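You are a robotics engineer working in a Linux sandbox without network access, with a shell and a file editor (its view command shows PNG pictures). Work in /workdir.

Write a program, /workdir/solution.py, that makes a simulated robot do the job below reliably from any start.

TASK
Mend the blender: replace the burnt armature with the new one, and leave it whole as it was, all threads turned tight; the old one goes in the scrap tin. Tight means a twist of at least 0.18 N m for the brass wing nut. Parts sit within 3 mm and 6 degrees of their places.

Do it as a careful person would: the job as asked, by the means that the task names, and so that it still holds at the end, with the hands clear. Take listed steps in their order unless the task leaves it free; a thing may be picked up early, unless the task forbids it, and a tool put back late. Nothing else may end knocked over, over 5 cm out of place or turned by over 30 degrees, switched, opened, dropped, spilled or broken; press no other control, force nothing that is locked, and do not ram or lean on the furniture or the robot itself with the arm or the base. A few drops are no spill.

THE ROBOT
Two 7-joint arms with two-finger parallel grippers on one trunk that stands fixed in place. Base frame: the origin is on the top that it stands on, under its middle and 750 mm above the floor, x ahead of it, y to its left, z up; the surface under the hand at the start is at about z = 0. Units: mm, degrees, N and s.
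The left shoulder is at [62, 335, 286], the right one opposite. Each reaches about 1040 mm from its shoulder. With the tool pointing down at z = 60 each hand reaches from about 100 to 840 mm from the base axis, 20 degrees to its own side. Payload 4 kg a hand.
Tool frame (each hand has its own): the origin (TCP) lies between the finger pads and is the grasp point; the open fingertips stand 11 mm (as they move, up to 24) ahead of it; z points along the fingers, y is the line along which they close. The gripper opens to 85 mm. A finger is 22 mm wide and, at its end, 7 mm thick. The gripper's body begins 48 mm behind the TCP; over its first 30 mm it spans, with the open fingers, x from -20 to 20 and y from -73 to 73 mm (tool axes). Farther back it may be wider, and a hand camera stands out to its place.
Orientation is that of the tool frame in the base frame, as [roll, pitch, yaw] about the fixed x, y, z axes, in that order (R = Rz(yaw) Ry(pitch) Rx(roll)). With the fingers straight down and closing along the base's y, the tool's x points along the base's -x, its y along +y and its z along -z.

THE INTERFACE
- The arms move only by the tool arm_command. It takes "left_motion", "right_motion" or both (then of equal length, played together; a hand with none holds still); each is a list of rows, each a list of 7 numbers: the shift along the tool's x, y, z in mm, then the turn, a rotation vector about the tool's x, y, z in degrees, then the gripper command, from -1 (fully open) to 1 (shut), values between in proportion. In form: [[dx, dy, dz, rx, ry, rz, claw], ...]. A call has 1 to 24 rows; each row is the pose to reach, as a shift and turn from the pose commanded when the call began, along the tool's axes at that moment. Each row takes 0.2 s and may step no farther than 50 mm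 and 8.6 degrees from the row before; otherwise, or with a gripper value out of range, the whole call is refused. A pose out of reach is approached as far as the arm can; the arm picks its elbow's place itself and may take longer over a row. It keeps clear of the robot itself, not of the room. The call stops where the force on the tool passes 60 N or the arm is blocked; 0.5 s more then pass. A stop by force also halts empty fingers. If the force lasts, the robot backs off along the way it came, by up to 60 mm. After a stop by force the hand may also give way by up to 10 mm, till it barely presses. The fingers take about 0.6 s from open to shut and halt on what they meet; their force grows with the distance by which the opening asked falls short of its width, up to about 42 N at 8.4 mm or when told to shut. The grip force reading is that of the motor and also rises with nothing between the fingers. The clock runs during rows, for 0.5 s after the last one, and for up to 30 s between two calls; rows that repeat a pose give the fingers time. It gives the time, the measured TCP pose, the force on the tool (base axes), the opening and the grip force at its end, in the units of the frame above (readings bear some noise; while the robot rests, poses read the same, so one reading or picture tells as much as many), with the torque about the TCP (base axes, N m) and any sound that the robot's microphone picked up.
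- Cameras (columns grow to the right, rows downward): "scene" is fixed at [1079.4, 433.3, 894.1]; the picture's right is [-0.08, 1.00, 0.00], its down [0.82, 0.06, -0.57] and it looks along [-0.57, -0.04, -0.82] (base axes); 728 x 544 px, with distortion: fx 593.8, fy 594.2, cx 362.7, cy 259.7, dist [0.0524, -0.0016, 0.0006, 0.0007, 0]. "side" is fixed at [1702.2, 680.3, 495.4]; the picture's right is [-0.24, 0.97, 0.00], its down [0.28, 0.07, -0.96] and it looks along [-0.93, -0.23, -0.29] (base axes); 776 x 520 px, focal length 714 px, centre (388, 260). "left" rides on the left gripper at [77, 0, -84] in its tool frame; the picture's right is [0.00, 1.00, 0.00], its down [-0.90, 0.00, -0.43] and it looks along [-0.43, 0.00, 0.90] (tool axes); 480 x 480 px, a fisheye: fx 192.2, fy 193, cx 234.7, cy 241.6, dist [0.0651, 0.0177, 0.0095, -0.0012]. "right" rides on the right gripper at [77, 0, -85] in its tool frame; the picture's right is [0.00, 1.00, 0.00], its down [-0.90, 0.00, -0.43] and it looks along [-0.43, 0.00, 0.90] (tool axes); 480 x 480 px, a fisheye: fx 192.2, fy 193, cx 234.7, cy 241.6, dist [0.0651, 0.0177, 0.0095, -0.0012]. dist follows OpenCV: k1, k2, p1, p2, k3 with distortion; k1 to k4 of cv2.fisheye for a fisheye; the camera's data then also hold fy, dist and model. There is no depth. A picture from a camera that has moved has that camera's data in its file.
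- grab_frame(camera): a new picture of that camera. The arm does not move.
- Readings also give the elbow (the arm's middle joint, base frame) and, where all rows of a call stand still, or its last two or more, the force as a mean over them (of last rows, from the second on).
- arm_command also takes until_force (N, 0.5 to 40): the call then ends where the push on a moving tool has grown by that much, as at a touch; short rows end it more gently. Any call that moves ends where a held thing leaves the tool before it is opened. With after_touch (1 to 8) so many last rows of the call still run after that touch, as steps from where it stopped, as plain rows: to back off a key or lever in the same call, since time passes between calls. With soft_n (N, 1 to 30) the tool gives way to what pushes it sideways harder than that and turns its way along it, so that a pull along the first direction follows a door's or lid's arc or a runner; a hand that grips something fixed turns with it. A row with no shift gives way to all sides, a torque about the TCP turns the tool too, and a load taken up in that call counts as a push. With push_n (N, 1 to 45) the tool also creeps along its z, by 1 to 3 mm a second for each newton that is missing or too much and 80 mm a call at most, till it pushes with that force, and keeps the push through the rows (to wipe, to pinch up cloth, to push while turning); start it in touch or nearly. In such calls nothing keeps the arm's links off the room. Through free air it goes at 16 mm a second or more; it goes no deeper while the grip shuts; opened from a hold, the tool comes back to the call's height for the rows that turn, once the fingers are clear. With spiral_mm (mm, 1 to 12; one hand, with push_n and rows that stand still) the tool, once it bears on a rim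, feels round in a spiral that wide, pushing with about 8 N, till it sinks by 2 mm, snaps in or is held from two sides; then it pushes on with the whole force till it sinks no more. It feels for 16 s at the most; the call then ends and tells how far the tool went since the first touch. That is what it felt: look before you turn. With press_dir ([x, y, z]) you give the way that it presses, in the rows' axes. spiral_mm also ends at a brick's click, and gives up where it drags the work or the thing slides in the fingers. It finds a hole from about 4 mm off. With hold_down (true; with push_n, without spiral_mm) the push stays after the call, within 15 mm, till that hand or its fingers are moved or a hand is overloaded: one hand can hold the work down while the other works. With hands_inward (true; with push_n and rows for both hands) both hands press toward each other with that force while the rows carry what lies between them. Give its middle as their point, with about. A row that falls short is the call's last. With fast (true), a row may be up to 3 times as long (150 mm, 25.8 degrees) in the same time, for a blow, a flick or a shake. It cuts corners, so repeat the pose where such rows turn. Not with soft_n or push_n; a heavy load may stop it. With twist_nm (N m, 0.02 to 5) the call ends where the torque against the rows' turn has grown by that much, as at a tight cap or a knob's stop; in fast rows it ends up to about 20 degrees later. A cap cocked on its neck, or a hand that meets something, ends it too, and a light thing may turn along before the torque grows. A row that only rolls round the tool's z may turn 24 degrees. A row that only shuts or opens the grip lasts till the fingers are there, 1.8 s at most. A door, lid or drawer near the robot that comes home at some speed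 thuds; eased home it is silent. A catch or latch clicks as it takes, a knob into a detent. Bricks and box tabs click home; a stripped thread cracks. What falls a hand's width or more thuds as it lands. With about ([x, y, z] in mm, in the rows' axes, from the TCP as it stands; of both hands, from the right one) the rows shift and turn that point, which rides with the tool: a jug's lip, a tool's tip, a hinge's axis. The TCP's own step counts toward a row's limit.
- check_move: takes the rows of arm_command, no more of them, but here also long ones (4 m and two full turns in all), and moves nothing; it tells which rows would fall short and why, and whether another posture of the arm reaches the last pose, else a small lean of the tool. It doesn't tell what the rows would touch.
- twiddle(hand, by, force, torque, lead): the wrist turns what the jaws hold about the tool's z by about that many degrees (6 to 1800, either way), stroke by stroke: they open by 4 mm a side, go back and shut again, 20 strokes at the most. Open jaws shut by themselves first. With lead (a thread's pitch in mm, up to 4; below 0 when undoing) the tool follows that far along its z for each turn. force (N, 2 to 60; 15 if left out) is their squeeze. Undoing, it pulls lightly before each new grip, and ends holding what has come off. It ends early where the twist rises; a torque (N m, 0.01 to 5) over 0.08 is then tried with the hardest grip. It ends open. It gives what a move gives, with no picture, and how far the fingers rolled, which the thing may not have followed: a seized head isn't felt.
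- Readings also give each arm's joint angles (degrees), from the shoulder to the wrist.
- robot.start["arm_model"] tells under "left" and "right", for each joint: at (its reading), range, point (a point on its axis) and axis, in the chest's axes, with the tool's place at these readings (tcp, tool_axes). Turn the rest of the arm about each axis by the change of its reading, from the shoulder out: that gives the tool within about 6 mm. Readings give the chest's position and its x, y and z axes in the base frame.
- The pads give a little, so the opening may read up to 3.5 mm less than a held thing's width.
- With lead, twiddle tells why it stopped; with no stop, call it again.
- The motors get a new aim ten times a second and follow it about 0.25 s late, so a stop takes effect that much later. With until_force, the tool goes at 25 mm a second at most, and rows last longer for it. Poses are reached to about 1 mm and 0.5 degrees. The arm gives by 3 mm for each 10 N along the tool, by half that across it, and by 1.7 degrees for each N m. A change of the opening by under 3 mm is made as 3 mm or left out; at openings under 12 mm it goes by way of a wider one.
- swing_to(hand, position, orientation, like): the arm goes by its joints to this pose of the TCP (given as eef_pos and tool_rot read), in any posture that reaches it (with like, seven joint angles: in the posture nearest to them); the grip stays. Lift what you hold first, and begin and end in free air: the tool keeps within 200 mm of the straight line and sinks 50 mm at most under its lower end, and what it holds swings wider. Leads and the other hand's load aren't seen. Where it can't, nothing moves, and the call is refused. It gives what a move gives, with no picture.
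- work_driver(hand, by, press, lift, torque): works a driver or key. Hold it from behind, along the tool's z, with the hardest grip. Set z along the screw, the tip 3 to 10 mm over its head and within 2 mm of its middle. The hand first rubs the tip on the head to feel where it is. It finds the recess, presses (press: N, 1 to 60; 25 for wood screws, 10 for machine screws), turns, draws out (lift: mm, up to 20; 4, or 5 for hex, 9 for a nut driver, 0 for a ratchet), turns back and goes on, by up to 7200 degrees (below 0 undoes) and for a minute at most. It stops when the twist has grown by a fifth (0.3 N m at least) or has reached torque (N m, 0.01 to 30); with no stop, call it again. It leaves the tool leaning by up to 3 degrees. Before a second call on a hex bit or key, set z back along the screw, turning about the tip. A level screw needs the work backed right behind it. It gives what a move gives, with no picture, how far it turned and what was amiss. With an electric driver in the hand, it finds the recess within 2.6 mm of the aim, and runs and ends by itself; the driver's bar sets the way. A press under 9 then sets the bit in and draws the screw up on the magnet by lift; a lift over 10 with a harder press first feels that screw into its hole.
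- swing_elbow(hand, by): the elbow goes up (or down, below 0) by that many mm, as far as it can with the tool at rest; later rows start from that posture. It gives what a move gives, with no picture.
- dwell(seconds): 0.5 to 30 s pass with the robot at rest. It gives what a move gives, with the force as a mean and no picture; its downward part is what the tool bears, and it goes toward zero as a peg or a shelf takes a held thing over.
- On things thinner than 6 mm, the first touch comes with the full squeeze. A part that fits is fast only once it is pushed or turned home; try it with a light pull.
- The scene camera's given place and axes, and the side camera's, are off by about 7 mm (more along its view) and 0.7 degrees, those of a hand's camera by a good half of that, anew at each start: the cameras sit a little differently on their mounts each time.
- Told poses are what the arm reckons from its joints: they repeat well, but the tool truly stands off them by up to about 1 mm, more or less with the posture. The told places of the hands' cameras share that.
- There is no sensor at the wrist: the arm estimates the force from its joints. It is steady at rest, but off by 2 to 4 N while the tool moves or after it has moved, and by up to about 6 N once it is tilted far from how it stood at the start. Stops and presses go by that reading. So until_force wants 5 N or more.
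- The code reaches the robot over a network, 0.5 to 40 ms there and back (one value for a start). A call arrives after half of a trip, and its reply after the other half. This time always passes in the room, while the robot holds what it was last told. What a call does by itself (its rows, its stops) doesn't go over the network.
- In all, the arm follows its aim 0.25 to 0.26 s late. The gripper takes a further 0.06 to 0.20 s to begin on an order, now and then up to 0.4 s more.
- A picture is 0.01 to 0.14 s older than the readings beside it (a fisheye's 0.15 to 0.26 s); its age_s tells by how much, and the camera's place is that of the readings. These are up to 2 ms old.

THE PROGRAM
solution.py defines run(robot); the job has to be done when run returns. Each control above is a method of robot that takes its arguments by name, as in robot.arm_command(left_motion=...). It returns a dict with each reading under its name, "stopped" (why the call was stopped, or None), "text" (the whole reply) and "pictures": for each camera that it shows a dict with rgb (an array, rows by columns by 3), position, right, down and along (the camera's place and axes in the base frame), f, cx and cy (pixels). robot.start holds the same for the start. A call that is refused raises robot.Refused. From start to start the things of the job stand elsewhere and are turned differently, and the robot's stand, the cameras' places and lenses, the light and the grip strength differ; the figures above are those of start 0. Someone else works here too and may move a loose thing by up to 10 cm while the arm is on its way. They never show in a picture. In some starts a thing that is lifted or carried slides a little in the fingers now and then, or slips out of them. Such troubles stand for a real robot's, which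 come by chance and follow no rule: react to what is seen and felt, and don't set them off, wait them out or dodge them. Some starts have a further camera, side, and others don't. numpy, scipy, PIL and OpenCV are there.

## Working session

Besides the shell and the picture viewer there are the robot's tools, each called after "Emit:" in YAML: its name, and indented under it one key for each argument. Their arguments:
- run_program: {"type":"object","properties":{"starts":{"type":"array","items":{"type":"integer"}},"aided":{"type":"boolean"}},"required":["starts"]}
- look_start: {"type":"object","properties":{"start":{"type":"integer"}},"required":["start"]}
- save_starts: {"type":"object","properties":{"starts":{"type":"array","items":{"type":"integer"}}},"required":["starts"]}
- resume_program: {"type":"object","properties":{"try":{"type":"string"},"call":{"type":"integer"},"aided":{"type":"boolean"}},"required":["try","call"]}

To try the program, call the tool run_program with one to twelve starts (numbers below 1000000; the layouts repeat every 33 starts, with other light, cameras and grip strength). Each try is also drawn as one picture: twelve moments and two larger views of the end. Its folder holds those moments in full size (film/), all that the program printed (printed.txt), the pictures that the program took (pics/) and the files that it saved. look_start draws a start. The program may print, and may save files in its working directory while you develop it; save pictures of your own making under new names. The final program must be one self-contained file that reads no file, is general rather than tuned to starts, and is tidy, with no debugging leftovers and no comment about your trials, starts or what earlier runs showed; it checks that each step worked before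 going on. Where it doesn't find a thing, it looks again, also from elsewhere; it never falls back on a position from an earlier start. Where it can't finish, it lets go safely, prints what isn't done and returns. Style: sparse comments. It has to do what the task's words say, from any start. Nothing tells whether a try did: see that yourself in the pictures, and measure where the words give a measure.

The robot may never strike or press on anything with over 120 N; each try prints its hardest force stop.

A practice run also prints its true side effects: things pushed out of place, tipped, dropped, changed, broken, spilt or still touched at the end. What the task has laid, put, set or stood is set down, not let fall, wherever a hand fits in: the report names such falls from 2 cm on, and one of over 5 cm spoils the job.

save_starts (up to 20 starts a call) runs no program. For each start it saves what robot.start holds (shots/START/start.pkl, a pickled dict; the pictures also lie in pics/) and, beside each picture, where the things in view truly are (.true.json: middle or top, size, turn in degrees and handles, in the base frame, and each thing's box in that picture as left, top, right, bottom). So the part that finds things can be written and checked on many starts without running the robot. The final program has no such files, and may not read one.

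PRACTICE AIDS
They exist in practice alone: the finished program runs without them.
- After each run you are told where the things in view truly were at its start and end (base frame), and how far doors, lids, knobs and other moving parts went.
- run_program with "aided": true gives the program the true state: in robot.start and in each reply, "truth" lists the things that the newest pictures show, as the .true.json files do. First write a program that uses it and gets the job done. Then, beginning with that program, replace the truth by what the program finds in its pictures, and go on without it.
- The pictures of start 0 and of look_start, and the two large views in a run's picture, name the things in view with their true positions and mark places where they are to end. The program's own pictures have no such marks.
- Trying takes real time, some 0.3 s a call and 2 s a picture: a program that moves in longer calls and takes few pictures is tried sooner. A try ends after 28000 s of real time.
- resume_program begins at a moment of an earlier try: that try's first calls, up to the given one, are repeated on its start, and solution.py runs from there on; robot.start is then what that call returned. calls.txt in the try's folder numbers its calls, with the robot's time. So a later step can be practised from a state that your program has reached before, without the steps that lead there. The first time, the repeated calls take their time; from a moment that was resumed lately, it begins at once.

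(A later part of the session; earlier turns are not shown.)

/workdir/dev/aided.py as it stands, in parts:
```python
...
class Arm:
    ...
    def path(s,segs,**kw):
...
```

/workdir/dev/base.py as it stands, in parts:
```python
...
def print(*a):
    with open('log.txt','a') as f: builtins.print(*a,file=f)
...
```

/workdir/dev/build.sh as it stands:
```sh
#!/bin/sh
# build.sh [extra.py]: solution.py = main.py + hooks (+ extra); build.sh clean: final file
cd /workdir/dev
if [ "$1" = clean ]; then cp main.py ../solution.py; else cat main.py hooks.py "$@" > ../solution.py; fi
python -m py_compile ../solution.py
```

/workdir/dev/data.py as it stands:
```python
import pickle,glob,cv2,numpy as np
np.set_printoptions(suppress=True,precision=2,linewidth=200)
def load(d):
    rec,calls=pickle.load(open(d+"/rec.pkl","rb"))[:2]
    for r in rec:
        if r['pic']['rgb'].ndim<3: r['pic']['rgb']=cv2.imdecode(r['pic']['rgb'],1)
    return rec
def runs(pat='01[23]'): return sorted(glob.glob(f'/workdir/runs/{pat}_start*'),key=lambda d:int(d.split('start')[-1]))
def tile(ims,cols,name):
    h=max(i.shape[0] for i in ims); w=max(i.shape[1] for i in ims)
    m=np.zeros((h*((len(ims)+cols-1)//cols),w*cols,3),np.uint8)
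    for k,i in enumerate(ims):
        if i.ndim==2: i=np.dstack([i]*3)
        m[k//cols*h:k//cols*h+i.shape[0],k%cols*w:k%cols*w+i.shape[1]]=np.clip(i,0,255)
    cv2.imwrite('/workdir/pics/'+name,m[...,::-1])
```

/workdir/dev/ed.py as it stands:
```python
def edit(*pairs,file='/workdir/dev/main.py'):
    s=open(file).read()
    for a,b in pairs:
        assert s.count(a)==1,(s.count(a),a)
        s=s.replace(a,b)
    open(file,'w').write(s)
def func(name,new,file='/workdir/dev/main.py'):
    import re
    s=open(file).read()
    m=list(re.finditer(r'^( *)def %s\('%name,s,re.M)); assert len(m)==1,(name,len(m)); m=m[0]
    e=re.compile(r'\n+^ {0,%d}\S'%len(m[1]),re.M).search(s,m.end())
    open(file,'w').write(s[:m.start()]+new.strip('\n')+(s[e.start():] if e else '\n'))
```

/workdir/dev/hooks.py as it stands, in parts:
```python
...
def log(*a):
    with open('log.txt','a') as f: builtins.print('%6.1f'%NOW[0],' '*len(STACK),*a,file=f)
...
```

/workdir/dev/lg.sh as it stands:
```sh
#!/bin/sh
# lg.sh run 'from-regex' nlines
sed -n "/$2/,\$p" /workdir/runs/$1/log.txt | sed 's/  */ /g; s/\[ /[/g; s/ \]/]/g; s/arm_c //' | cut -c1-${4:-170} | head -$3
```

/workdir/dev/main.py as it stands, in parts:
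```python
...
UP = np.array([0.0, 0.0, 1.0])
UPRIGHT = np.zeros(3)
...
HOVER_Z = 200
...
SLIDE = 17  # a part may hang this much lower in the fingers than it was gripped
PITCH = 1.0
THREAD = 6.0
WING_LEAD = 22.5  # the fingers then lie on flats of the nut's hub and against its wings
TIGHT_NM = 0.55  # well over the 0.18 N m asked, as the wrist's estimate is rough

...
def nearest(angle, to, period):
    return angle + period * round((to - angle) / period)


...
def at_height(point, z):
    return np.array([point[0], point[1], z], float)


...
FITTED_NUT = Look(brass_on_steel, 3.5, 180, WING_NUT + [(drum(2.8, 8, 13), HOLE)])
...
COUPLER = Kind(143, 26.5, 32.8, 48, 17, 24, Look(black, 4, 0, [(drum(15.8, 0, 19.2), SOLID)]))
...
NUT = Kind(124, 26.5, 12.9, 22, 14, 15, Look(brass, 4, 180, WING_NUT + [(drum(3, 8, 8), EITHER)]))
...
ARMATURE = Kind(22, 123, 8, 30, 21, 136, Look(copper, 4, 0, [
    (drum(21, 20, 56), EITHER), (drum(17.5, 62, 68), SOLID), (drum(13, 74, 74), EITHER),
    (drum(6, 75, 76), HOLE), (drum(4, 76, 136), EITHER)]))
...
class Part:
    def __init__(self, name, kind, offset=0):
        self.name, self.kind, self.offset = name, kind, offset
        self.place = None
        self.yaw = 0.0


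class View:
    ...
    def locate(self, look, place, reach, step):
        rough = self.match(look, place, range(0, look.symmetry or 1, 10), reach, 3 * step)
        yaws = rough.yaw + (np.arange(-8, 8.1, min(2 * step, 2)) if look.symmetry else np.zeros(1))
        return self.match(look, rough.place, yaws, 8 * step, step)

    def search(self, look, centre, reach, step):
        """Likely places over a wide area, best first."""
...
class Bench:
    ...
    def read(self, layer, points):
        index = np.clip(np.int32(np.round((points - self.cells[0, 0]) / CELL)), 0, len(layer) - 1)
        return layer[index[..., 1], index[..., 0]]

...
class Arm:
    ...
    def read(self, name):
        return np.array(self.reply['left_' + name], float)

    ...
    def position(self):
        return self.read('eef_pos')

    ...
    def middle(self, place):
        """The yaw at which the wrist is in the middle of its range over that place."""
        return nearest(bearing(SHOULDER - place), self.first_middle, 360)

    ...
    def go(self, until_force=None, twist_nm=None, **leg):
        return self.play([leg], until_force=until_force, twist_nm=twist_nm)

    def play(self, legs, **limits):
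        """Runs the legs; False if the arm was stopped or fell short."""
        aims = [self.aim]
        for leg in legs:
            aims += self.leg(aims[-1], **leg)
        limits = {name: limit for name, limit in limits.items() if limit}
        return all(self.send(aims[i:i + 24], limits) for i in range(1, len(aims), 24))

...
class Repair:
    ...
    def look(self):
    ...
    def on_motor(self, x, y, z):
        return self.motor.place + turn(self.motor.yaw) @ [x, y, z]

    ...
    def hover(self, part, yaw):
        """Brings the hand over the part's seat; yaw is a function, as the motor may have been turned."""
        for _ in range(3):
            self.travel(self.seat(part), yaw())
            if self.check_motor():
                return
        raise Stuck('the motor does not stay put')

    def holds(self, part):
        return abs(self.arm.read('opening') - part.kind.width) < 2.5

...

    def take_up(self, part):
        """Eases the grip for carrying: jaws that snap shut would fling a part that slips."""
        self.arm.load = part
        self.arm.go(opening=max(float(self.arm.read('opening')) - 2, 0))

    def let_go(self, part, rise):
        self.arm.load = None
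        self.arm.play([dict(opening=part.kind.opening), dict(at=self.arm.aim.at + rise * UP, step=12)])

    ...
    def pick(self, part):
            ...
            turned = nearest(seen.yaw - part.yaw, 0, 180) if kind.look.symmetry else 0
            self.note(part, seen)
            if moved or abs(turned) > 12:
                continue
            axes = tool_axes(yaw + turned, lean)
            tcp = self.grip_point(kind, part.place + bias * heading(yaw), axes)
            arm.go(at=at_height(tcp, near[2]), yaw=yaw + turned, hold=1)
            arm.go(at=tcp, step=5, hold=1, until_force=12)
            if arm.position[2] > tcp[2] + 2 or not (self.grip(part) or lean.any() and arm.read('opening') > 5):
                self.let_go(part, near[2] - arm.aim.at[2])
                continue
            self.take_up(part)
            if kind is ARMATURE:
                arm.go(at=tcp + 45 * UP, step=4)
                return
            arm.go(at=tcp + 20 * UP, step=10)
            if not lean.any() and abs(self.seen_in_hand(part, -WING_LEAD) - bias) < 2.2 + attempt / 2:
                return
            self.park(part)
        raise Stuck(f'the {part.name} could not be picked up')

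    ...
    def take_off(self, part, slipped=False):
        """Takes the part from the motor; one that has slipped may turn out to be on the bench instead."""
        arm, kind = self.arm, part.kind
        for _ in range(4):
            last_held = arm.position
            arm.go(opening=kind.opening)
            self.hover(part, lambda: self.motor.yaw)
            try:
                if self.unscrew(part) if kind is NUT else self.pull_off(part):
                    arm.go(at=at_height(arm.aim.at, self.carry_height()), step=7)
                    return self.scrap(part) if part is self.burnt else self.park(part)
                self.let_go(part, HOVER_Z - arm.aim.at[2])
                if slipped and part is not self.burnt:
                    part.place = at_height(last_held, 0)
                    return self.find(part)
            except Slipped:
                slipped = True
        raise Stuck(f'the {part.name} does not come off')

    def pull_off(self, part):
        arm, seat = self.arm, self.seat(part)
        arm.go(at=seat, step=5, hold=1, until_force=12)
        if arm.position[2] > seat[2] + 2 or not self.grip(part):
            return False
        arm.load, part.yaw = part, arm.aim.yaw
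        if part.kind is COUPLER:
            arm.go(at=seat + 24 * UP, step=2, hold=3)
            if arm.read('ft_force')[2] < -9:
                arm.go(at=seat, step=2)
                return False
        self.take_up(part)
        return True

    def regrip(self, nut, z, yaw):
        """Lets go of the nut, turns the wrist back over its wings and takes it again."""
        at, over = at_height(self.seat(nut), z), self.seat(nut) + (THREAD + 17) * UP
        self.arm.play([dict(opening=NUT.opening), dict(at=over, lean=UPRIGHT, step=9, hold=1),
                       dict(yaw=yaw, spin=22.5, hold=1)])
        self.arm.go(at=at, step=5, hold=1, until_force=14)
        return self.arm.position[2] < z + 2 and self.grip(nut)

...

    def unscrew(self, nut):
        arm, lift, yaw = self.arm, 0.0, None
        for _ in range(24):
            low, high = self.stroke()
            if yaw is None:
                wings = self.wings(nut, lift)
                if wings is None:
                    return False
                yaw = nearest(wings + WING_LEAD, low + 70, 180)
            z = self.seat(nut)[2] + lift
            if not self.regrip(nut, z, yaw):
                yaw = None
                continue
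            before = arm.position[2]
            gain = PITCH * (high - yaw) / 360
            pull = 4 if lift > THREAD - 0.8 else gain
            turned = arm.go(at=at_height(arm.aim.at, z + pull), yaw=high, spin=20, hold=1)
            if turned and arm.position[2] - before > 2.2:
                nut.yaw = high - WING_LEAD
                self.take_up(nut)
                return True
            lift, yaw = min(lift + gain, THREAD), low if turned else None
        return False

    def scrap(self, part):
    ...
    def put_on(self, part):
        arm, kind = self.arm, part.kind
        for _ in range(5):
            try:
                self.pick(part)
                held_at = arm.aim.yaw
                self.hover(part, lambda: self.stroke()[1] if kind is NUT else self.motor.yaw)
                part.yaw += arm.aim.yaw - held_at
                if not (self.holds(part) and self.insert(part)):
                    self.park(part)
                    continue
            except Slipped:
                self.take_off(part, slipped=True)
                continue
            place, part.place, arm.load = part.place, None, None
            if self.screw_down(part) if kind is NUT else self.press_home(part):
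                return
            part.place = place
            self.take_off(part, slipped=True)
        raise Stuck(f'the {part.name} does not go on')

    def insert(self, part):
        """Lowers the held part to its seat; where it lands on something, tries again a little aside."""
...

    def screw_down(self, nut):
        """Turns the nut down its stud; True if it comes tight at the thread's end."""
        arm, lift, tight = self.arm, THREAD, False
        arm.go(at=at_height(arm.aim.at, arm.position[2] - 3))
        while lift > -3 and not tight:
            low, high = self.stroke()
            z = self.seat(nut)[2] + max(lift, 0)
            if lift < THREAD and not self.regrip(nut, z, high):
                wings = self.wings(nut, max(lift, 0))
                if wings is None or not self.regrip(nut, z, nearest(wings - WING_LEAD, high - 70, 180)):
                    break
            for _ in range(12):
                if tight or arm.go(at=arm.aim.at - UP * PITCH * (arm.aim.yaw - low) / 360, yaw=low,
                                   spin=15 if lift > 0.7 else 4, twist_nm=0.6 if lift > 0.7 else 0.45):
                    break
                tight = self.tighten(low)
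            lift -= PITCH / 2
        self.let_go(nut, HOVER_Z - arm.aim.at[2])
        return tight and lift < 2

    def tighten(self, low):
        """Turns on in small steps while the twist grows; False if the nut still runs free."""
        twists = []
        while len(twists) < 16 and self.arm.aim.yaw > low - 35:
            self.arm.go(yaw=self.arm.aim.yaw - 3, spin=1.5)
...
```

```bash
cd /workdir && cat > dev/t30.py <<'E'
import sys,pickle,re
sys.path.insert(0,'/workdir/dev')
from data import *
for d in runs(sys.argv[1]):
    L=open(d+'/log.txt').read().split('\n')
    print('==',d.split('/')[-1],open(d+'/printed.txt').read()[:90].strip())
    cur='';prev=None;out=[]
    for l in L:
        m=re.search(r'> (take_off|pick|put_on) (.*)',l)
        if m: cur=m[2]
        m=re.search(r' w ([\d.]+) g(-?\d+)',l)
        if m:
            w,g=float(m[1]),int(m[2])
            if prev and prev[1]>=30 and g<28 and abs(w-prev[0])<4: out.append('%s %.1f/%d>%.1f/%d'%(cur.split()[-1][:4],*prev,w,g))
            prev=(w,g)
        if 'left the tool' in l: out.append('LEFT(%s %s)'%(cur,l[:6]))
    print('  ',' | '.join(out))
E
python dev/t30.py 019
```

```text
== 019_start0 The blender is mended.
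   coup 32.8/37>31.2/0 | coup 32.5/33>30.4/0 | coup 32.5/33>31.6/1 | coup 32.8/41>32.8/20 | slin 28.1/35>28.1/20 | nut 12.8/34>12.8/22 | nut 12.8/34>12.8/22 | brac 26.0/35>26.0/21 | fan 16.8/30>16.8/21 | arma 8.0/42>8.0/22 | arma 8.0/42>8.0/22
== 019_start1 The blender is mended.
   coup 32.8/33>31.3/0 | coup 32.3/33>32.3/18 | fan 16.8/30>16.8/21 | arma 8.0/34>8.0/21 | arma 8.0/34>8.0/21
== 019_start2 Stopped: the jar coupler does not come off. Not done: take off the jar coupler; take off t
   coup 32.9/40>31.1/0 | coup 32.6/36>31.1/0 | coup 32.6/36>31.1/0 | coup 32.6/33>31.4/1
== 019_start3 The blender is mended.
   coup 32.7/32>31.2/0 | coup 32.3/32>32.3/19 | arma 8.0/33>8.0/20 | arma 8.0/32>8.0/20
== 019_start4 The blender is mended.
   coup 32.9/32>31.1/0 | coup 32.5/32>31.1/1 | coup 32.5/32>32.5/18 | brac 25.9/33>25.9/21 | arma 8.0/33>8.0/20 | arma 8.0/33>8.0/20
== 019_start5 The blender is mended.
   coup 32.8/33>31.2/0 | coup 32.3/33>32.3/20 | fan 16.8/30>16.8/21 | arma 8.0/34>8.0/21 | arma 8.0/34>8.0/21
== 019_start6 Stopped: the jar coupler does not come off. Not done: take off the jar coupler; take off t
   coup 32.9/39>31.2/0 | coup 32.4/39>31.6/1 | coup 32.9/38>31.6/14 | LEFT(jar coupler   83.5) | coup 32.9/39>31.2/0
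== 019_start7 The blender is mended.
   arma 8.0/32>8.0/19 | arma 8.0/32>8.0/19
== 019_start29 The blender is mended.
   coup 32.8/31>31.3/0 | coup 32.3/31>32.3/19 | arma 8.0/31>8.0/19 | arma 8.0/32>8.0/20
== 019_start30 The blender is mended.
   coup 32.9/34>31.2/0 | coup 32.4/30>29.5/9 | slin 28.1/31>28.1/18 | nut 12.8/30>12.8/19 | nut 12.8/30>12.8/20 | LEFT(second wing nut  379.8) | nut 12.8/31>12.8/20 | brac 25.9/37>25.9/20 | arma 7.9/38>7.9/20 | arma 7.9/38>7.9/19
== 019_start31 Stopped: the jar coupler does not come off. Not done: take off the jar coupler; take off t
   coup 32.9/39>31.1/0 | coup 32.6/39>30.7/0 | coup 32.6/40>30.7/0 | coup 32.6/39>30.7/0
== 019_start32 The blender is mended.
   coup 32.8/39>31.6/1 | coup 32.8/32>32.8/18 | slin 28.0/32>28.0/19 | nut 12.7/32>12.7/20 | nut 12.7/32>12.7/21 | brac 26.0/35>26.0/20 | fan 16.8/34>16.8/21 | arma 8.0/40>8.0/21 | arma 8.0/40>8.0/21
```

```bash
cd /workdir; for s in 3 29 30; do echo == $s; grep -h DROP runs/019_start$s/log.txt | cut -c1-260; tail -5 runs/019_start$s/log.txt | cut -c1-200; done
```

```text
== 3
  84.6   DROP jar coupler 20 [515.4 574.4   0. ] {'name': 'black jar coupler', 'centre': [365.0, 549.0, 16.0], 'size': [33.0, 33.0, 24.0], 'yaw': 12.0, 'tilt': 90, 'foot_top_z': [-4.0, 36.0]}
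 135.8   DROP water slinger 35 [520.4 574.4   0. ] None
 272.7   DROP first wing nut 20 [655.4 394.4   0. ] None
 413.3   DROP second wing nut 45 [655.4 394.4   0. ] None
 437.6   DROP top bracket 8 [500.4 594.4   0. ] None
 461.6   DROP cooling fan 35 [510.4 579.4   0. ] None
 486.6   DROP burnt armature 8 [500.4 589.4   0. ] None
 512.5  DROP new armature 8 [500.4 589.4   0. ] None
 512.5  . pic 36
 512.5  DROP new armature 8 [500.4 589.4   0. ] None
 512.5  > withdraw 
 513.2   . #297 arm_c [500.3 589.  260.5] y-150 F [ 0.1 -0.3 -0.2] Tz -0.07 w 85.1 g0 
 514.3   . #298 arm_c [500.8 589.5 300.4] y-150 F [-0.3  0.6 -1.5] Tz -0.19 w 85.1 g0 
== 29
  88.0   DROP jar coupler 35 [648.8 388.7   0. ] {'name': 'black jar coupler', 'centre': [708.0, 454.0, 12.0], 'size': [33.0, 33.0, 24.0], 'yaw': -132.0, 'tilt': 180, 'foot_top_z': [0.0, 24.0]}
 138.7   DROP water slinger 20 [643.8 388.7   0. ] {'name': 'red water slinger', 'centre': [641.0, 398.0, 5.0], 'size': [28.0, 28.0, 10.0], 'yaw': 51.0, 'tilt': 0, 'foot_top_z': [0.0, 11.0]}
 305.6   DROP first wing nut 35 [593.8 338.7   0. ] None
 444.8   DROP second wing nut 35 [593.8 338.7   0. ] None
 468.5   DROP top bracket 8 [568.8 323.7   0. ] None
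 495.1   DROP cooling fan 20 [553.8 343.7   0. ] None
 522.6   DROP burnt armature 0 [568.8 323.7   0. ] None
 548.4  DROP new armature 0 [568.8 323.7   0. ] None
 548.4  . pic 42
 548.4  DROP new armature 0 [568.8 323.7   0. ] None
 548.4  > withdraw 
 549.1   . #319 arm_c [569.2 323.4 259.9] y-181 F [0.2 0.8 1.9] Tz -0.1 w 85.3 g0 
 550.2   . #320 arm_c [569.1 323.4 300. ] y-181 F [0.2 0.3 0.1] Tz -0.17 w 85.3 g0 
== 30
  85.0   DROP jar coupler 20 [654.6 394.6   0. ] None
 106.9   DROP water slinger 35 [654.6 394.6   0. ] {'name': 'red water slinger', 'centre': [110.0, -82.0, -745.0], 'size': [28.0, 28.0, 10.0], 'yaw': 67.0, 'tilt': 180, 'foot_top_z': [-750.0, -739.0]}
 249.5   DROP first wing nut 35 [654.6 394.6   0. ] {'name': 'brass wing nut', 'centre': [244.0, -542.0, -744.0], 'size': [29.0, 14.0, 16.0], 'yaw': 26.0, 'tilt': 128, 'foot_top_z': [-754.0, -734.0]}
 522.9   DROP second wing nut 20 [654.6 394.6   0. ] {'name': 'brass wing nut', 'centre': [670.0, 499.0, 23.0], 'size': [29.0, 14.0, 16.0], 'yaw': -97.0, 'tilt': 142, 'foot_top_z': [8.0, 38.0]}
 604.4   DROP top bracket 0 [611.9 376.6   0. ] {'name': 'top bracket', 'centre': [645.0, 381.0, 11.0], 'size': [86.0, 26.0, 49.0], 'yaw': -105.0, 'tilt': 80, 'foot_top_z': [-6.0, 28.0]}
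 646.3   DROP cooling fan 20 [506.9 451.6   0. ] {'name': 'cream cooling fan', 'centre': [455.0, 417.0, 12.0], 'size': [47.0, 47.0, 19.0], 'yaw': 145.0, 'tilt': 139, 'foot_top_z': [-15.0, 40.0]}
 687.8   DROP burnt armature 8 [546.9 301.6   0. ] {'name': 'burnt armature', 'centre': [523.0, 209.0, 20.0], 'size': [41.0, 41.0, 136.0], 'yaw': 29.0, 'tilt': 90, 'foot_top_z': [-8.0, 49.0]}
 729.7  DROP new armature 8 [506.9 486.6   0. ] {'name': 'new armature', 'centre': [515.0, 420.0, 20.0], 'size': [41.0, 41.0, 136.0], 'yaw': 7.0, 'tilt': 90, 'foot_top_z': [-5.0, 46.0]}
 747.4   . #427 arm_c [511.5 369.9 199.9] y-274 F [ 1.8  0.  -2.2] Tz -0.13 w 84.8 g0 
 747.4   . pic 63
 747.4  > withdraw 
 748.2   . #429 arm_c [511.5 369.9 199.9] y-274 F [ 1.9  0.  -2.1] Tz -0.13 w 84.8 g0 
 750.1   . #430 arm_c [511.1 369.7 300.5] y-274 F [-0.7 -2.2 -2.5] Tz -0.04 w 84.8 g0 
```

```bash
cd /workdir
cat > /tmp/e.py <<'E'
import sys; sys.path.insert(0,'/workdir/dev')
from ed import *
edit(("PITCH = 1.0\n","LIGHT, FIRM = 2.5, 9  # by how much the opening asked falls short of a part's width\nPITCH = 1.0\n"))
func('grip','''
    def grip(self, part, squeeze=LIGHT):
        """The part has to rest on something, as the jaws give for a moment when the grip is eased."""
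        self.arm.go(opening=max(part.kind.width - squeeze, 0))
        return self.holds(part)
''')
s=open('/workdir/dev/main.py').read()
a=s.index("    def take_up(self"); b=s.index("    def let_go(self")
open('/workdir/dev/main.py','w').write(s[:a]+s[b:])
func('pull_off','''
    def pull_off(self, part):
        arm, seat = self.arm, self.seat(part)
        part.yaw = arm.aim.yaw
        arm.go(at=seat, step=5, hold=1, until_force=12)
        if arm.position[2] > seat[2] + 2:
            return False
        if part.kind is COUPLER and self.grip(part, FIRM):
            arm.go(at=seat + 24 * UP, step=2, hold=3)
            if arm.read('ft_force')[2] < -9:
                arm.go(at=seat, step=2)
                return False
            arm.go(at=seat + PUSH_FIT * UP, step=4)
        return self.grip(part)
''')
edit(("THREAD = 6.0\n","THREAD = 6.0\nPUSH_FIT = 10\n"),
("""            self.take_up(part)
            if kind is ARMATURE:""","""            arm.load = part
            if kind is ARMATURE:"""),
("""self.pull_off(part):
""","""self.pull_off(part):
                    arm.load = part
"""),
("z + 2 and self.grip(nut)","z + 2 and self.grip(nut, FIRM)"),
("""                self.take_up(nut)
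                return True
""","""                arm.go(at=at_height(arm.aim.at, z + gain))
                return self.grip(nut)
"""),
("""                    self.grip(part)
                arm.go(at=aim""","""                    self.grip(part, FIRM)
                arm.go(at=aim"""),
("""step=6)
            self.take_up(part)
""","""step=6)
"""),
("""        arm.go(at=at_height(arm.aim.at, arm.position[2] - 3))
""","""        self.grip(nut, FIRM)
        arm.go(at=at_height(arm.aim.at, arm.position[2] - 3))
"""))
E
python /tmp/e.py && grep -n take_up dev/main.py; dev/build.sh; dev/lg.sh 019_start30 ' 37[0-9]\.[0-9] ' 12 150; python - <<'E'
import sys; sys.path.insert(0,'/workdir/dev')
from data import *
rec=load('/workdir/runs/019_start30'); last=None
for i,r in enumerate(rec):
    t=[t for t in r['truth'] or [] if 'motor' in t['name']]
    if t and (last is None or t[0]['centre']!=last): print(i,r['t'],r['tag'][-40:],t[0]); last=t[0]['centre']
E
```

```text
 371.3 . #197 [618.8 518.5 173.7] y-292 F [0.3 -0.3 -1.4] Tz -0.08 w 22.1 g0 
 372.9 . #198 [618.5 518.9 155.6] y-292 F [0.3 -0.3 1.4] Tz 0.11 w 22.1 g0 
 373.8 . #199 [618.7 518.8 155.7] y-292 F [1.4 -0.6 1.9] Tz 0.09 w 12.8 g30 
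 376.7 . #200 [620.8 517.4 163.5] y-113 F [0. -3. 1.4] Tz 0.06 w 12.8 g30 
 377.9 . #201 [618.1 518.8 160.2] y-112 F [0.1 -1.7 -0.6] Tz 0.02 w 12.8 g20 
 377.9 = unscrew True
 379.8 . #202 [617.9 519. 200.3] y-112 F [0.5 -0.7 -3.3] Tz -0.18 w 10.3 g0 STOP !! ['stopped in row 6 (left hand): the held thing left the tool; the 
 381.0 . #203 [617.9 518.9 200.1] y-112 F [0.6 -0.6 -3.2] Tz -0.18 w 22.3 g0 
 382.6 . #204 [619.1 519.5 199.6] y-135 F [0.6 0. -1.6] Tz -0.13 w 22.3 g0 
 383.4 . #205 swing [618.3 519.1 199.7] y-135 F [2.1 -1.2 -1.4] Tz -0.14 w 22.3 g0 
 384.3 . #206 [618.3 519. 199.6] y-135 F [2.1 -1. -1.4] Tz -0.14 w 22.3 g0 
 384.3 . pic 22
0 10.1 re_motor <0.50 [597.5 501.    0. ] 46.0> {'name': 'blender motor frame', 'centre': [595.0, 494.0, 69.0], 'size': [150.0, 110.0, 137.0], 'yaw': 45.0, 'tilt': 0, 'foot_top_z': [0.0, 137.0]}
25 522.9 take_off second wing nut {'name': 'blender motor frame', 'centre': [652.0, 516.0, 69.0], 'size': [150.0, 110.0, 137.0], 'yaw': 176.0, 'tilt': 0, 'foot_top_z': [0.0, 137.0]}
```

View /workdir/start0/pics/000_scene.png

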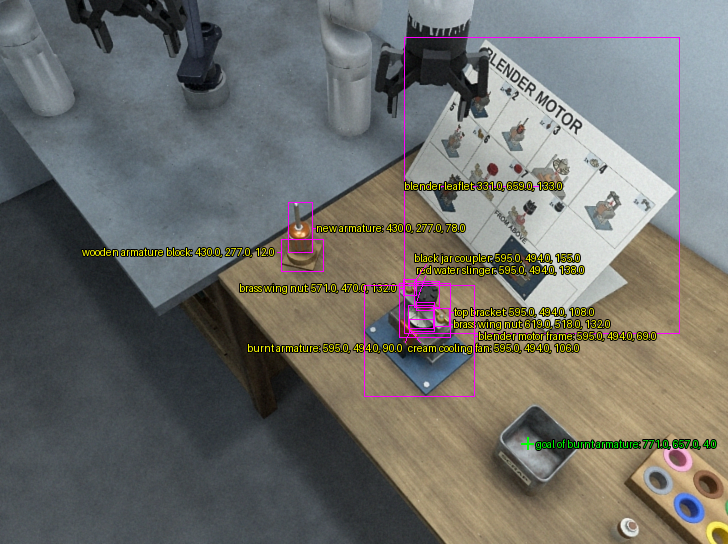

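```bash
cd /workdir && dev/lg.sh 019_start30 ' 384\.3 ' 200 130 | grep -v "w 22\.[0-9] g0 $" | head -62
```

```text
 384.3 . pic 22
 384.3 = check_motor True
 384.3 > unscrew second wing nut
 386.8 . pic 23
 386.8 = check_motor True
 387.7 . pic 24
 387.7 = locate brass_on_steel [618.5 518.7 124.] 3 0.25 <0.49 [614.5 513.7 124.] 63.0>
 387.7 = wings second wing nut 0.00 63.00
 394.2 . #216 [618.6 518.4 150.] y-274 F [1.6 -1.3 0.5] Tz 0.01 w 12.8 g27 
 396.9 . #217 [619. 518.4 151.4] y-112 F [-0.7 -0.5 -0.6] Tz -0.15 w 12.8 g26 
 401.2 . #218 [618.4 519. 173.4] y-292 F [0. 0.3 -1.5] Tz -0.02 w 21.6 g0 
 403.0 . #219 [618.9 518.5 150.8] y-292 F [-0.4 0.5 -0.2] Tz -0.07 w 21.6 g0 
 404.1 . #220 [618.7 518.5 150.8] y-292 F [-0.6 0.4 -1.1] Tz -0.09 w 12.8 g31 
 407.0 . #221 [618.6 518.1 151.5] y-112 F [-0.1 0.9 -1.2] Tz -0.07 w 12.8 g31 
 411.1 . #222 [618.4 518.8 173.2] y-292 F [0.1 -0.3 -0.3] Tz 0.08 w 21.6 g0 
 412.8 . #223 [618.6 518.8 151.] y-292 F [-0.2 -0.8 -0.8] Tz 0.1 w 21.6 g0 
 413.8 . #224 [618.5 518.4 151.2] y-294 F [-1. -1.3 -0.8] Tz -0.78 w 14.4 g36 
 416.7 . #225 [616.5 517.7 153.1] y-112 F [-5.6 -2. -1.7] Tz -0.04 w 12.8 g31 
 421.2 . #226 [618.7 519.2 172.9] y-292 F [-0.4 -0.4 0.] Tz 0.02 w 21.6 g0 
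 422.9 . #227 [618.6 518.9 152.1] y-292 F [0.2 -0.4 -1.9] Tz -0.03 w 21.6 g0 
 423.9 . #228 [617.6 519.1 152.1] y-292 F [-1.7 0.4 -0.9] Tz -0.09 w 12.8 g32 
 426.8 . #229 [616. 514. 152.] y-113 F [-8.6 -7.9 0.9] Tz 0.07 w 12.8 g32 
 434.1 . #232 [618.3 518.5 153.] y-292 F [0.2 -1.2 -2.1] Tz 0.08 w 12.4 g30 
 437.0 . #233 [618. 518.5 153.4] y-112 F [-1.3 2. -1.4] Tz -0.02 w 12.4 g31 
 444.5 . #236 [618.2 518.4 152.7] y-292 F [-1.7 -0.4 -0.5] Tz 0.13 w 12.4 g30 
 447.4 . #237 [618. 518.8 154.] y-112 F [-1.4 1.8 -2.5] Tz -0.12 w 12.4 g31 
 454.2 . #240 [618.7 519.2 153.3] y-292 F [-0.3 -2.7 0.] Tz -0.07 w 12.8 g31 
 457.1 . #241 [617.5 518.3 155.1] y-112 F [-5.3 -4. -1.9] Tz -0.06 w 12.8 g31 
 464.8 . #244 [618.4 518.4 153.6] y-292 F [-0.6 -0.9 -0.2] Tz 0.01 w 13.2 g31 
 467.8 . #245 [618.1 518.5 155.] y-112 F [-4.8 0.3 -2.2] Tz 0.0 w 12.8 g30 
 475.5 . #248 [618.7 518.9 154.4] y-292 F [-0.6 0.1 0.9] Tz 0.08 w 12.8 g31 
 478.4 . #249 [618. 518.5 155.7] y-112 F [-5.2 -0.3 -2.4] Tz 0.09 w 12.8 g30 
 486.1 . #252 [618.3 518.3 155.2] y-292 F [-0.7 -0.4 -0.1] Tz -0.01 w 13.2 g31 
 489.0 . #253 [617.9 518.5 155.9] y-112 F [-1.3 0.5 -2.3] Tz -0.13 w 12.8 g30 
 495.9 . #256 [618.2 518.4 155.9] y-292 F [1.1 0. 0.6] Tz 0.1 w 12.4 g30 
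 498.8 . #257 [618. 518.4 156.] y-112 F [-2.4 -0.4 -1.1] Tz -0.17 w 12.4 g30 
 505.3 . #260 [618.7 519.1 156.2] y-292 F [1.5 -1.5 0.1] Tz -0.04 w 12.8 g31 
 508.2 . #261 [617.9 518.6 161.2] y-112 F [-6.6 0.3 -1.9] Tz -0.09 w 12.8 g31 
 510.0 . #262 [618. 518.5 161.9] y-112 F [-0.7 0.2 0.5] Tz -0.07 w 12.8 g20 
 510.0 = unscrew True
 511.7 . #263 [618.6 518.6 200.3] y-112 F [-0.3 -0.7 -4.3] Tz -0.01 w 12.8 g19 
 511.7 = free_spot x [247.7 157.7 337.7 67.7 427.7] [0. 0. 0.] ([654.6 394.6 0.],157.69)
 513.8 . #264 [654.7 394.1 199.2] y-96 F [1.7 0.7 -0.9] Tz -0.01 w 12.8 g20 
 515.1 . #265 [654.7 394.9 200.3] y-95 F [2. -0.3 -2.8] Tz 0.01 w 12.8 g20 
 516.0 . #266 [654.7 394.9 200.2] y-95 F [2. -0.3 -2.5] Tz 0.01 w 31.9 g0 !! ['heard: thud']
 517.4 . #267 [654.7 394.9 200.2] y-95 F [2. -0.2 -2.5] Tz 0.0 w 31.9 g0 
 518.6 . #268 [654.6 394. 200.5] y-96 F [-0.9 -0.6 -1.] Tz -0.05 w 85.2 g0 
 522.0 . #269 [654.9 394.5 260.3] y-174 F [1. -0.6 -2.7] Tz -0.22 w 85.2 g0 
 522.9 . #270 [654.8 394.5 260.1] y-174 F [1.1 -0.6 -2.7] Tz -0.22 w 85.2 g0 
 522.9 . pic 25
 522.9 DROP second wing nut 20 [654.6 394.6 0.] {'name': 'brass wing nut', 'centre': [670.0, 499.0, 23.0], 'size': [29.0, 14.0, 16
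 527.4 . #272 [640.5 459. 200.3] y-307 F [0.2 -1.6 -1.7] Tz 0.04 w 85.2 g0 
 528.3 . #273 [640.4 458.9 200.4] y-307 F [0.1 -1.7 -1.8] Tz 0.04 w 85.2 g0 
 528.3 . pic 26
 531.5 . #275 [705.4 463.6 199.5] y-225 F [-0.9 -0.6 -1.7] Tz 0.0 w 85.2 g0 
 532.4 . #276 [705.4 463.5 199.8] y-225 F [-0.9 -0.5 -1.7] Tz 0.0 w 85.2 g0 
 532.4 . pic 27
 535.8 . #278 [700.3 533.3 200.3] y-135 F [0.5 -2.6 -1.9] Tz -0.17 w 85.2 g0 
 536.7 . #279 [700.5 533. 200.4] y-135 F [0.4 -2.5 -1.9] Tz -0.16 w 85.2 g0 
 536.7 . pic 28
 540.0 . #281 [635. 533.9 200.6] y-45 F [-0.3 -0.4 -1.7] Tz -0.01 w 85.2 g0 
 541.0 . #282 [635. 534. 200.1] y-45 F [-0.3 -0.3 -1.8] Tz -0.01 w 85.2 g0 
```

```bash
cd /workdir && python - <<'E'
import sys; sys.path.insert(0,'/workdir/dev')
from data import *
rec=load('/workdir/runs/019_start30')
tile([rec[i]['pic']['rgb'][60:400,60:420] for i in (24,25,26,28)],4,'a.png')
for i in (24,25,26):
    print(i,[(t['name'][-8:],t['centre'],t['yaw']) for t in rec[i]['truth'] if any(k in t['name'] for k in ('nut','motor','bracket'))])
E
cat runs/019_start30/printed.txt | head; grep -n "heard" runs/019_start30/log.txt | cut -c1-40,120-220 | head -20
```

```text
24 [(' bracket', [595.0, 494.0, 108.0], 45.0), ('wing nut', [244.0, -542.0, -744.0], 26.0), ('wing nut', [617.0, 515.0, 140.0], 61.0), ('or frame', [595.0, 494.0, 69.0], 45.0)]
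25 [(' bracket', [652.0, 516.0, 108.0], 176.0), ('wing nut', [244.0, -542.0, -744.0], 26.0), ('wing nut', [670.0, 499.0, 23.0], -97.0), ('or frame', [652.0, 516.0, 69.0], 176.0)]
26 [(' bracket', [652.0, 516.0, 108.0], 176.0), ('wing nut', [244.0, -542.0, -744.0], 26.0), ('wing nut', [670.0, 499.0, 23.0], -97.0), ('or frame', [652.0, 516.0, 69.0], 176.0)]
The blender is mended.
95:  78.3   . #53 arm_c [654.6 394.6 200
116: 101.5   . #70 arm_c [654.4 395.1 19
192: 242.4   . #137 arm_c [654.4 394.6 1
193: 243.8   . #138 arm_c [654.4 394.6 1, thud']
194: 245.4   . #139 arm_c [654.5 395.  1
336: 516.0   . #266 arm_c [654.7 394.9 2
409: 597.9   . #325 arm_c [611.7 376.4 2
441: 639.4   . #353 arm_c [506.4 451.5 2
474: 682.4   . #381 arm_c [547.  301.3 2
```

View /workdir/pics/a.png

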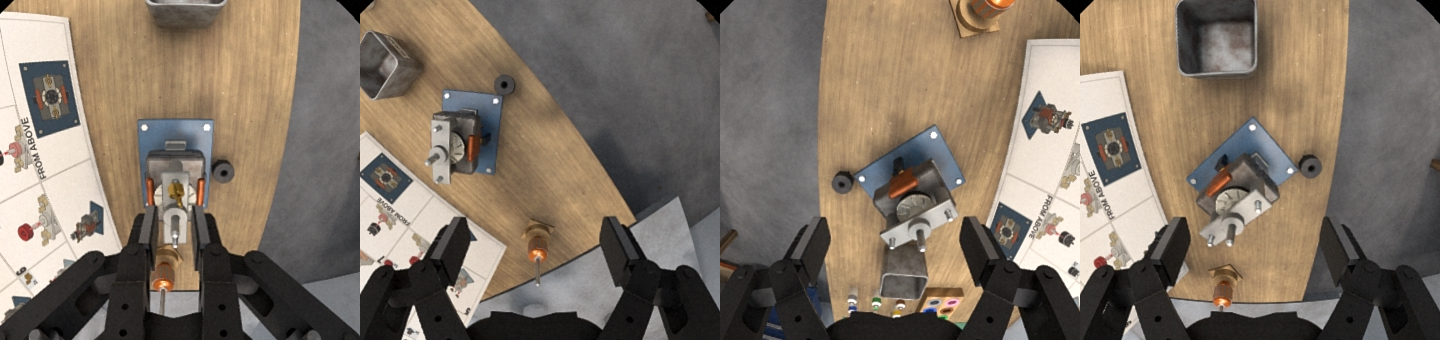

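```bash
cd /workdir && cat > /tmp/e.py <<'E'
import sys; sys.path.insert(0,'/workdir/dev')
from ed import *
edit(("""        self.yaw = 0.0
""","""        self.yaw = 0.0
        self.lift = 0.0  # how far a nut has come up its thread
"""))
func('wings','''
    def wings(self, nut):
        """The yaw of a nut's wings on its stud, or None if it isn't there."""
        self.arm.go(opening=NUT.opening)
        self.hover(nut, lambda: nearest(self.motor.yaw + 180 * (nut.offset > 0), self.arm.middle(self.motor.place), 360))
        seen = self.look().locate(FITTED_NUT, self.on_motor(nut.offset, 0, NUT.seat + nut.lift), 3, 0.25)
        return seen.yaw if seen.score > 0.2 else None
''')
func('regrip','''
    def regrip(self, nut, yaw):
        """Lets go of the nut, turns the wrist back over its wings and takes it again."""
        at, over = self.seat(nut) + nut.lift * UP, self.seat(nut) + (THREAD + 17) * UP
        self.arm.play([dict(opening=NUT.opening), dict(at=over, lean=UPRIGHT, step=9, hold=1),
                       dict(yaw=yaw, spin=22.5, hold=1)])
        self.arm.go(at=at, step=5, hold=1, until_force=14)
        return self.arm.position[2] < at[2] + 2 and self.grip(nut, FIRM)
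''')
func('unscrew','''
    def unscrew(self, nut):
        arm, yaw = self.arm, None
        for _ in range(24):
            low, high = self.stroke()
            if yaw is None:
                wings = self.wings(nut)
                if wings is None:
                    return False
                yaw = nearest(wings + WING_LEAD, low + 70, 180)
            if not self.regrip(nut, yaw):
                yaw = None
                continue
            at, before = arm.aim.at, arm.position[2]
            gain = PITCH * (high - yaw) / 360
            pull = 4 if nut.lift > THREAD - 0.8 else gain
            turned = arm.go(at=at + pull * UP, yaw=high, spin=20, hold=1)
            nut.lift, nut.yaw = min(nut.lift + gain, THREAD), high - WING_LEAD
            if turned and arm.position[2] - before > 2.2:
                arm.go(at=at + gain * UP)
                return self.grip(nut)
            yaw = low if turned else None
        return False
''')
func('screw_down','''
    def screw_down(self, nut):
        """Turns the nut down its stud; True if it comes tight at the thread's end."""
        arm, tight = self.arm, False
        self.grip(nut, FIRM)
        arm.go(at=at_height(arm.aim.at, arm.position[2] - 3))
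        for stroke in range(18):
            low, high = self.stroke()
            nut.lift = max(THREAD - stroke * PITCH / 2, 0)
            if stroke and not self.regrip(nut, high):
                wings = self.wings(nut)
                if wings is None or not self.regrip(nut, nearest(wings - WING_LEAD, high - 70, 180)):
                    break
            spin, limit = (15, 0.6) if nut.lift > 0.7 else (4, 0.45)
            for _ in range(12):
                lower = arm.aim.at - UP * PITCH * (arm.aim.yaw - low) / 360
                if tight or arm.go(at=lower, yaw=low, spin=spin, twist_nm=limit):
                    break
                tight = self.tighten(low)
            if tight:
                break
        self.let_go(nut, HOVER_Z - arm.aim.at[2])
        return tight and nut.lift < 2.4
''')
E
python /tmp/e.py && dev/build.sh
```

```text
(no output)
```

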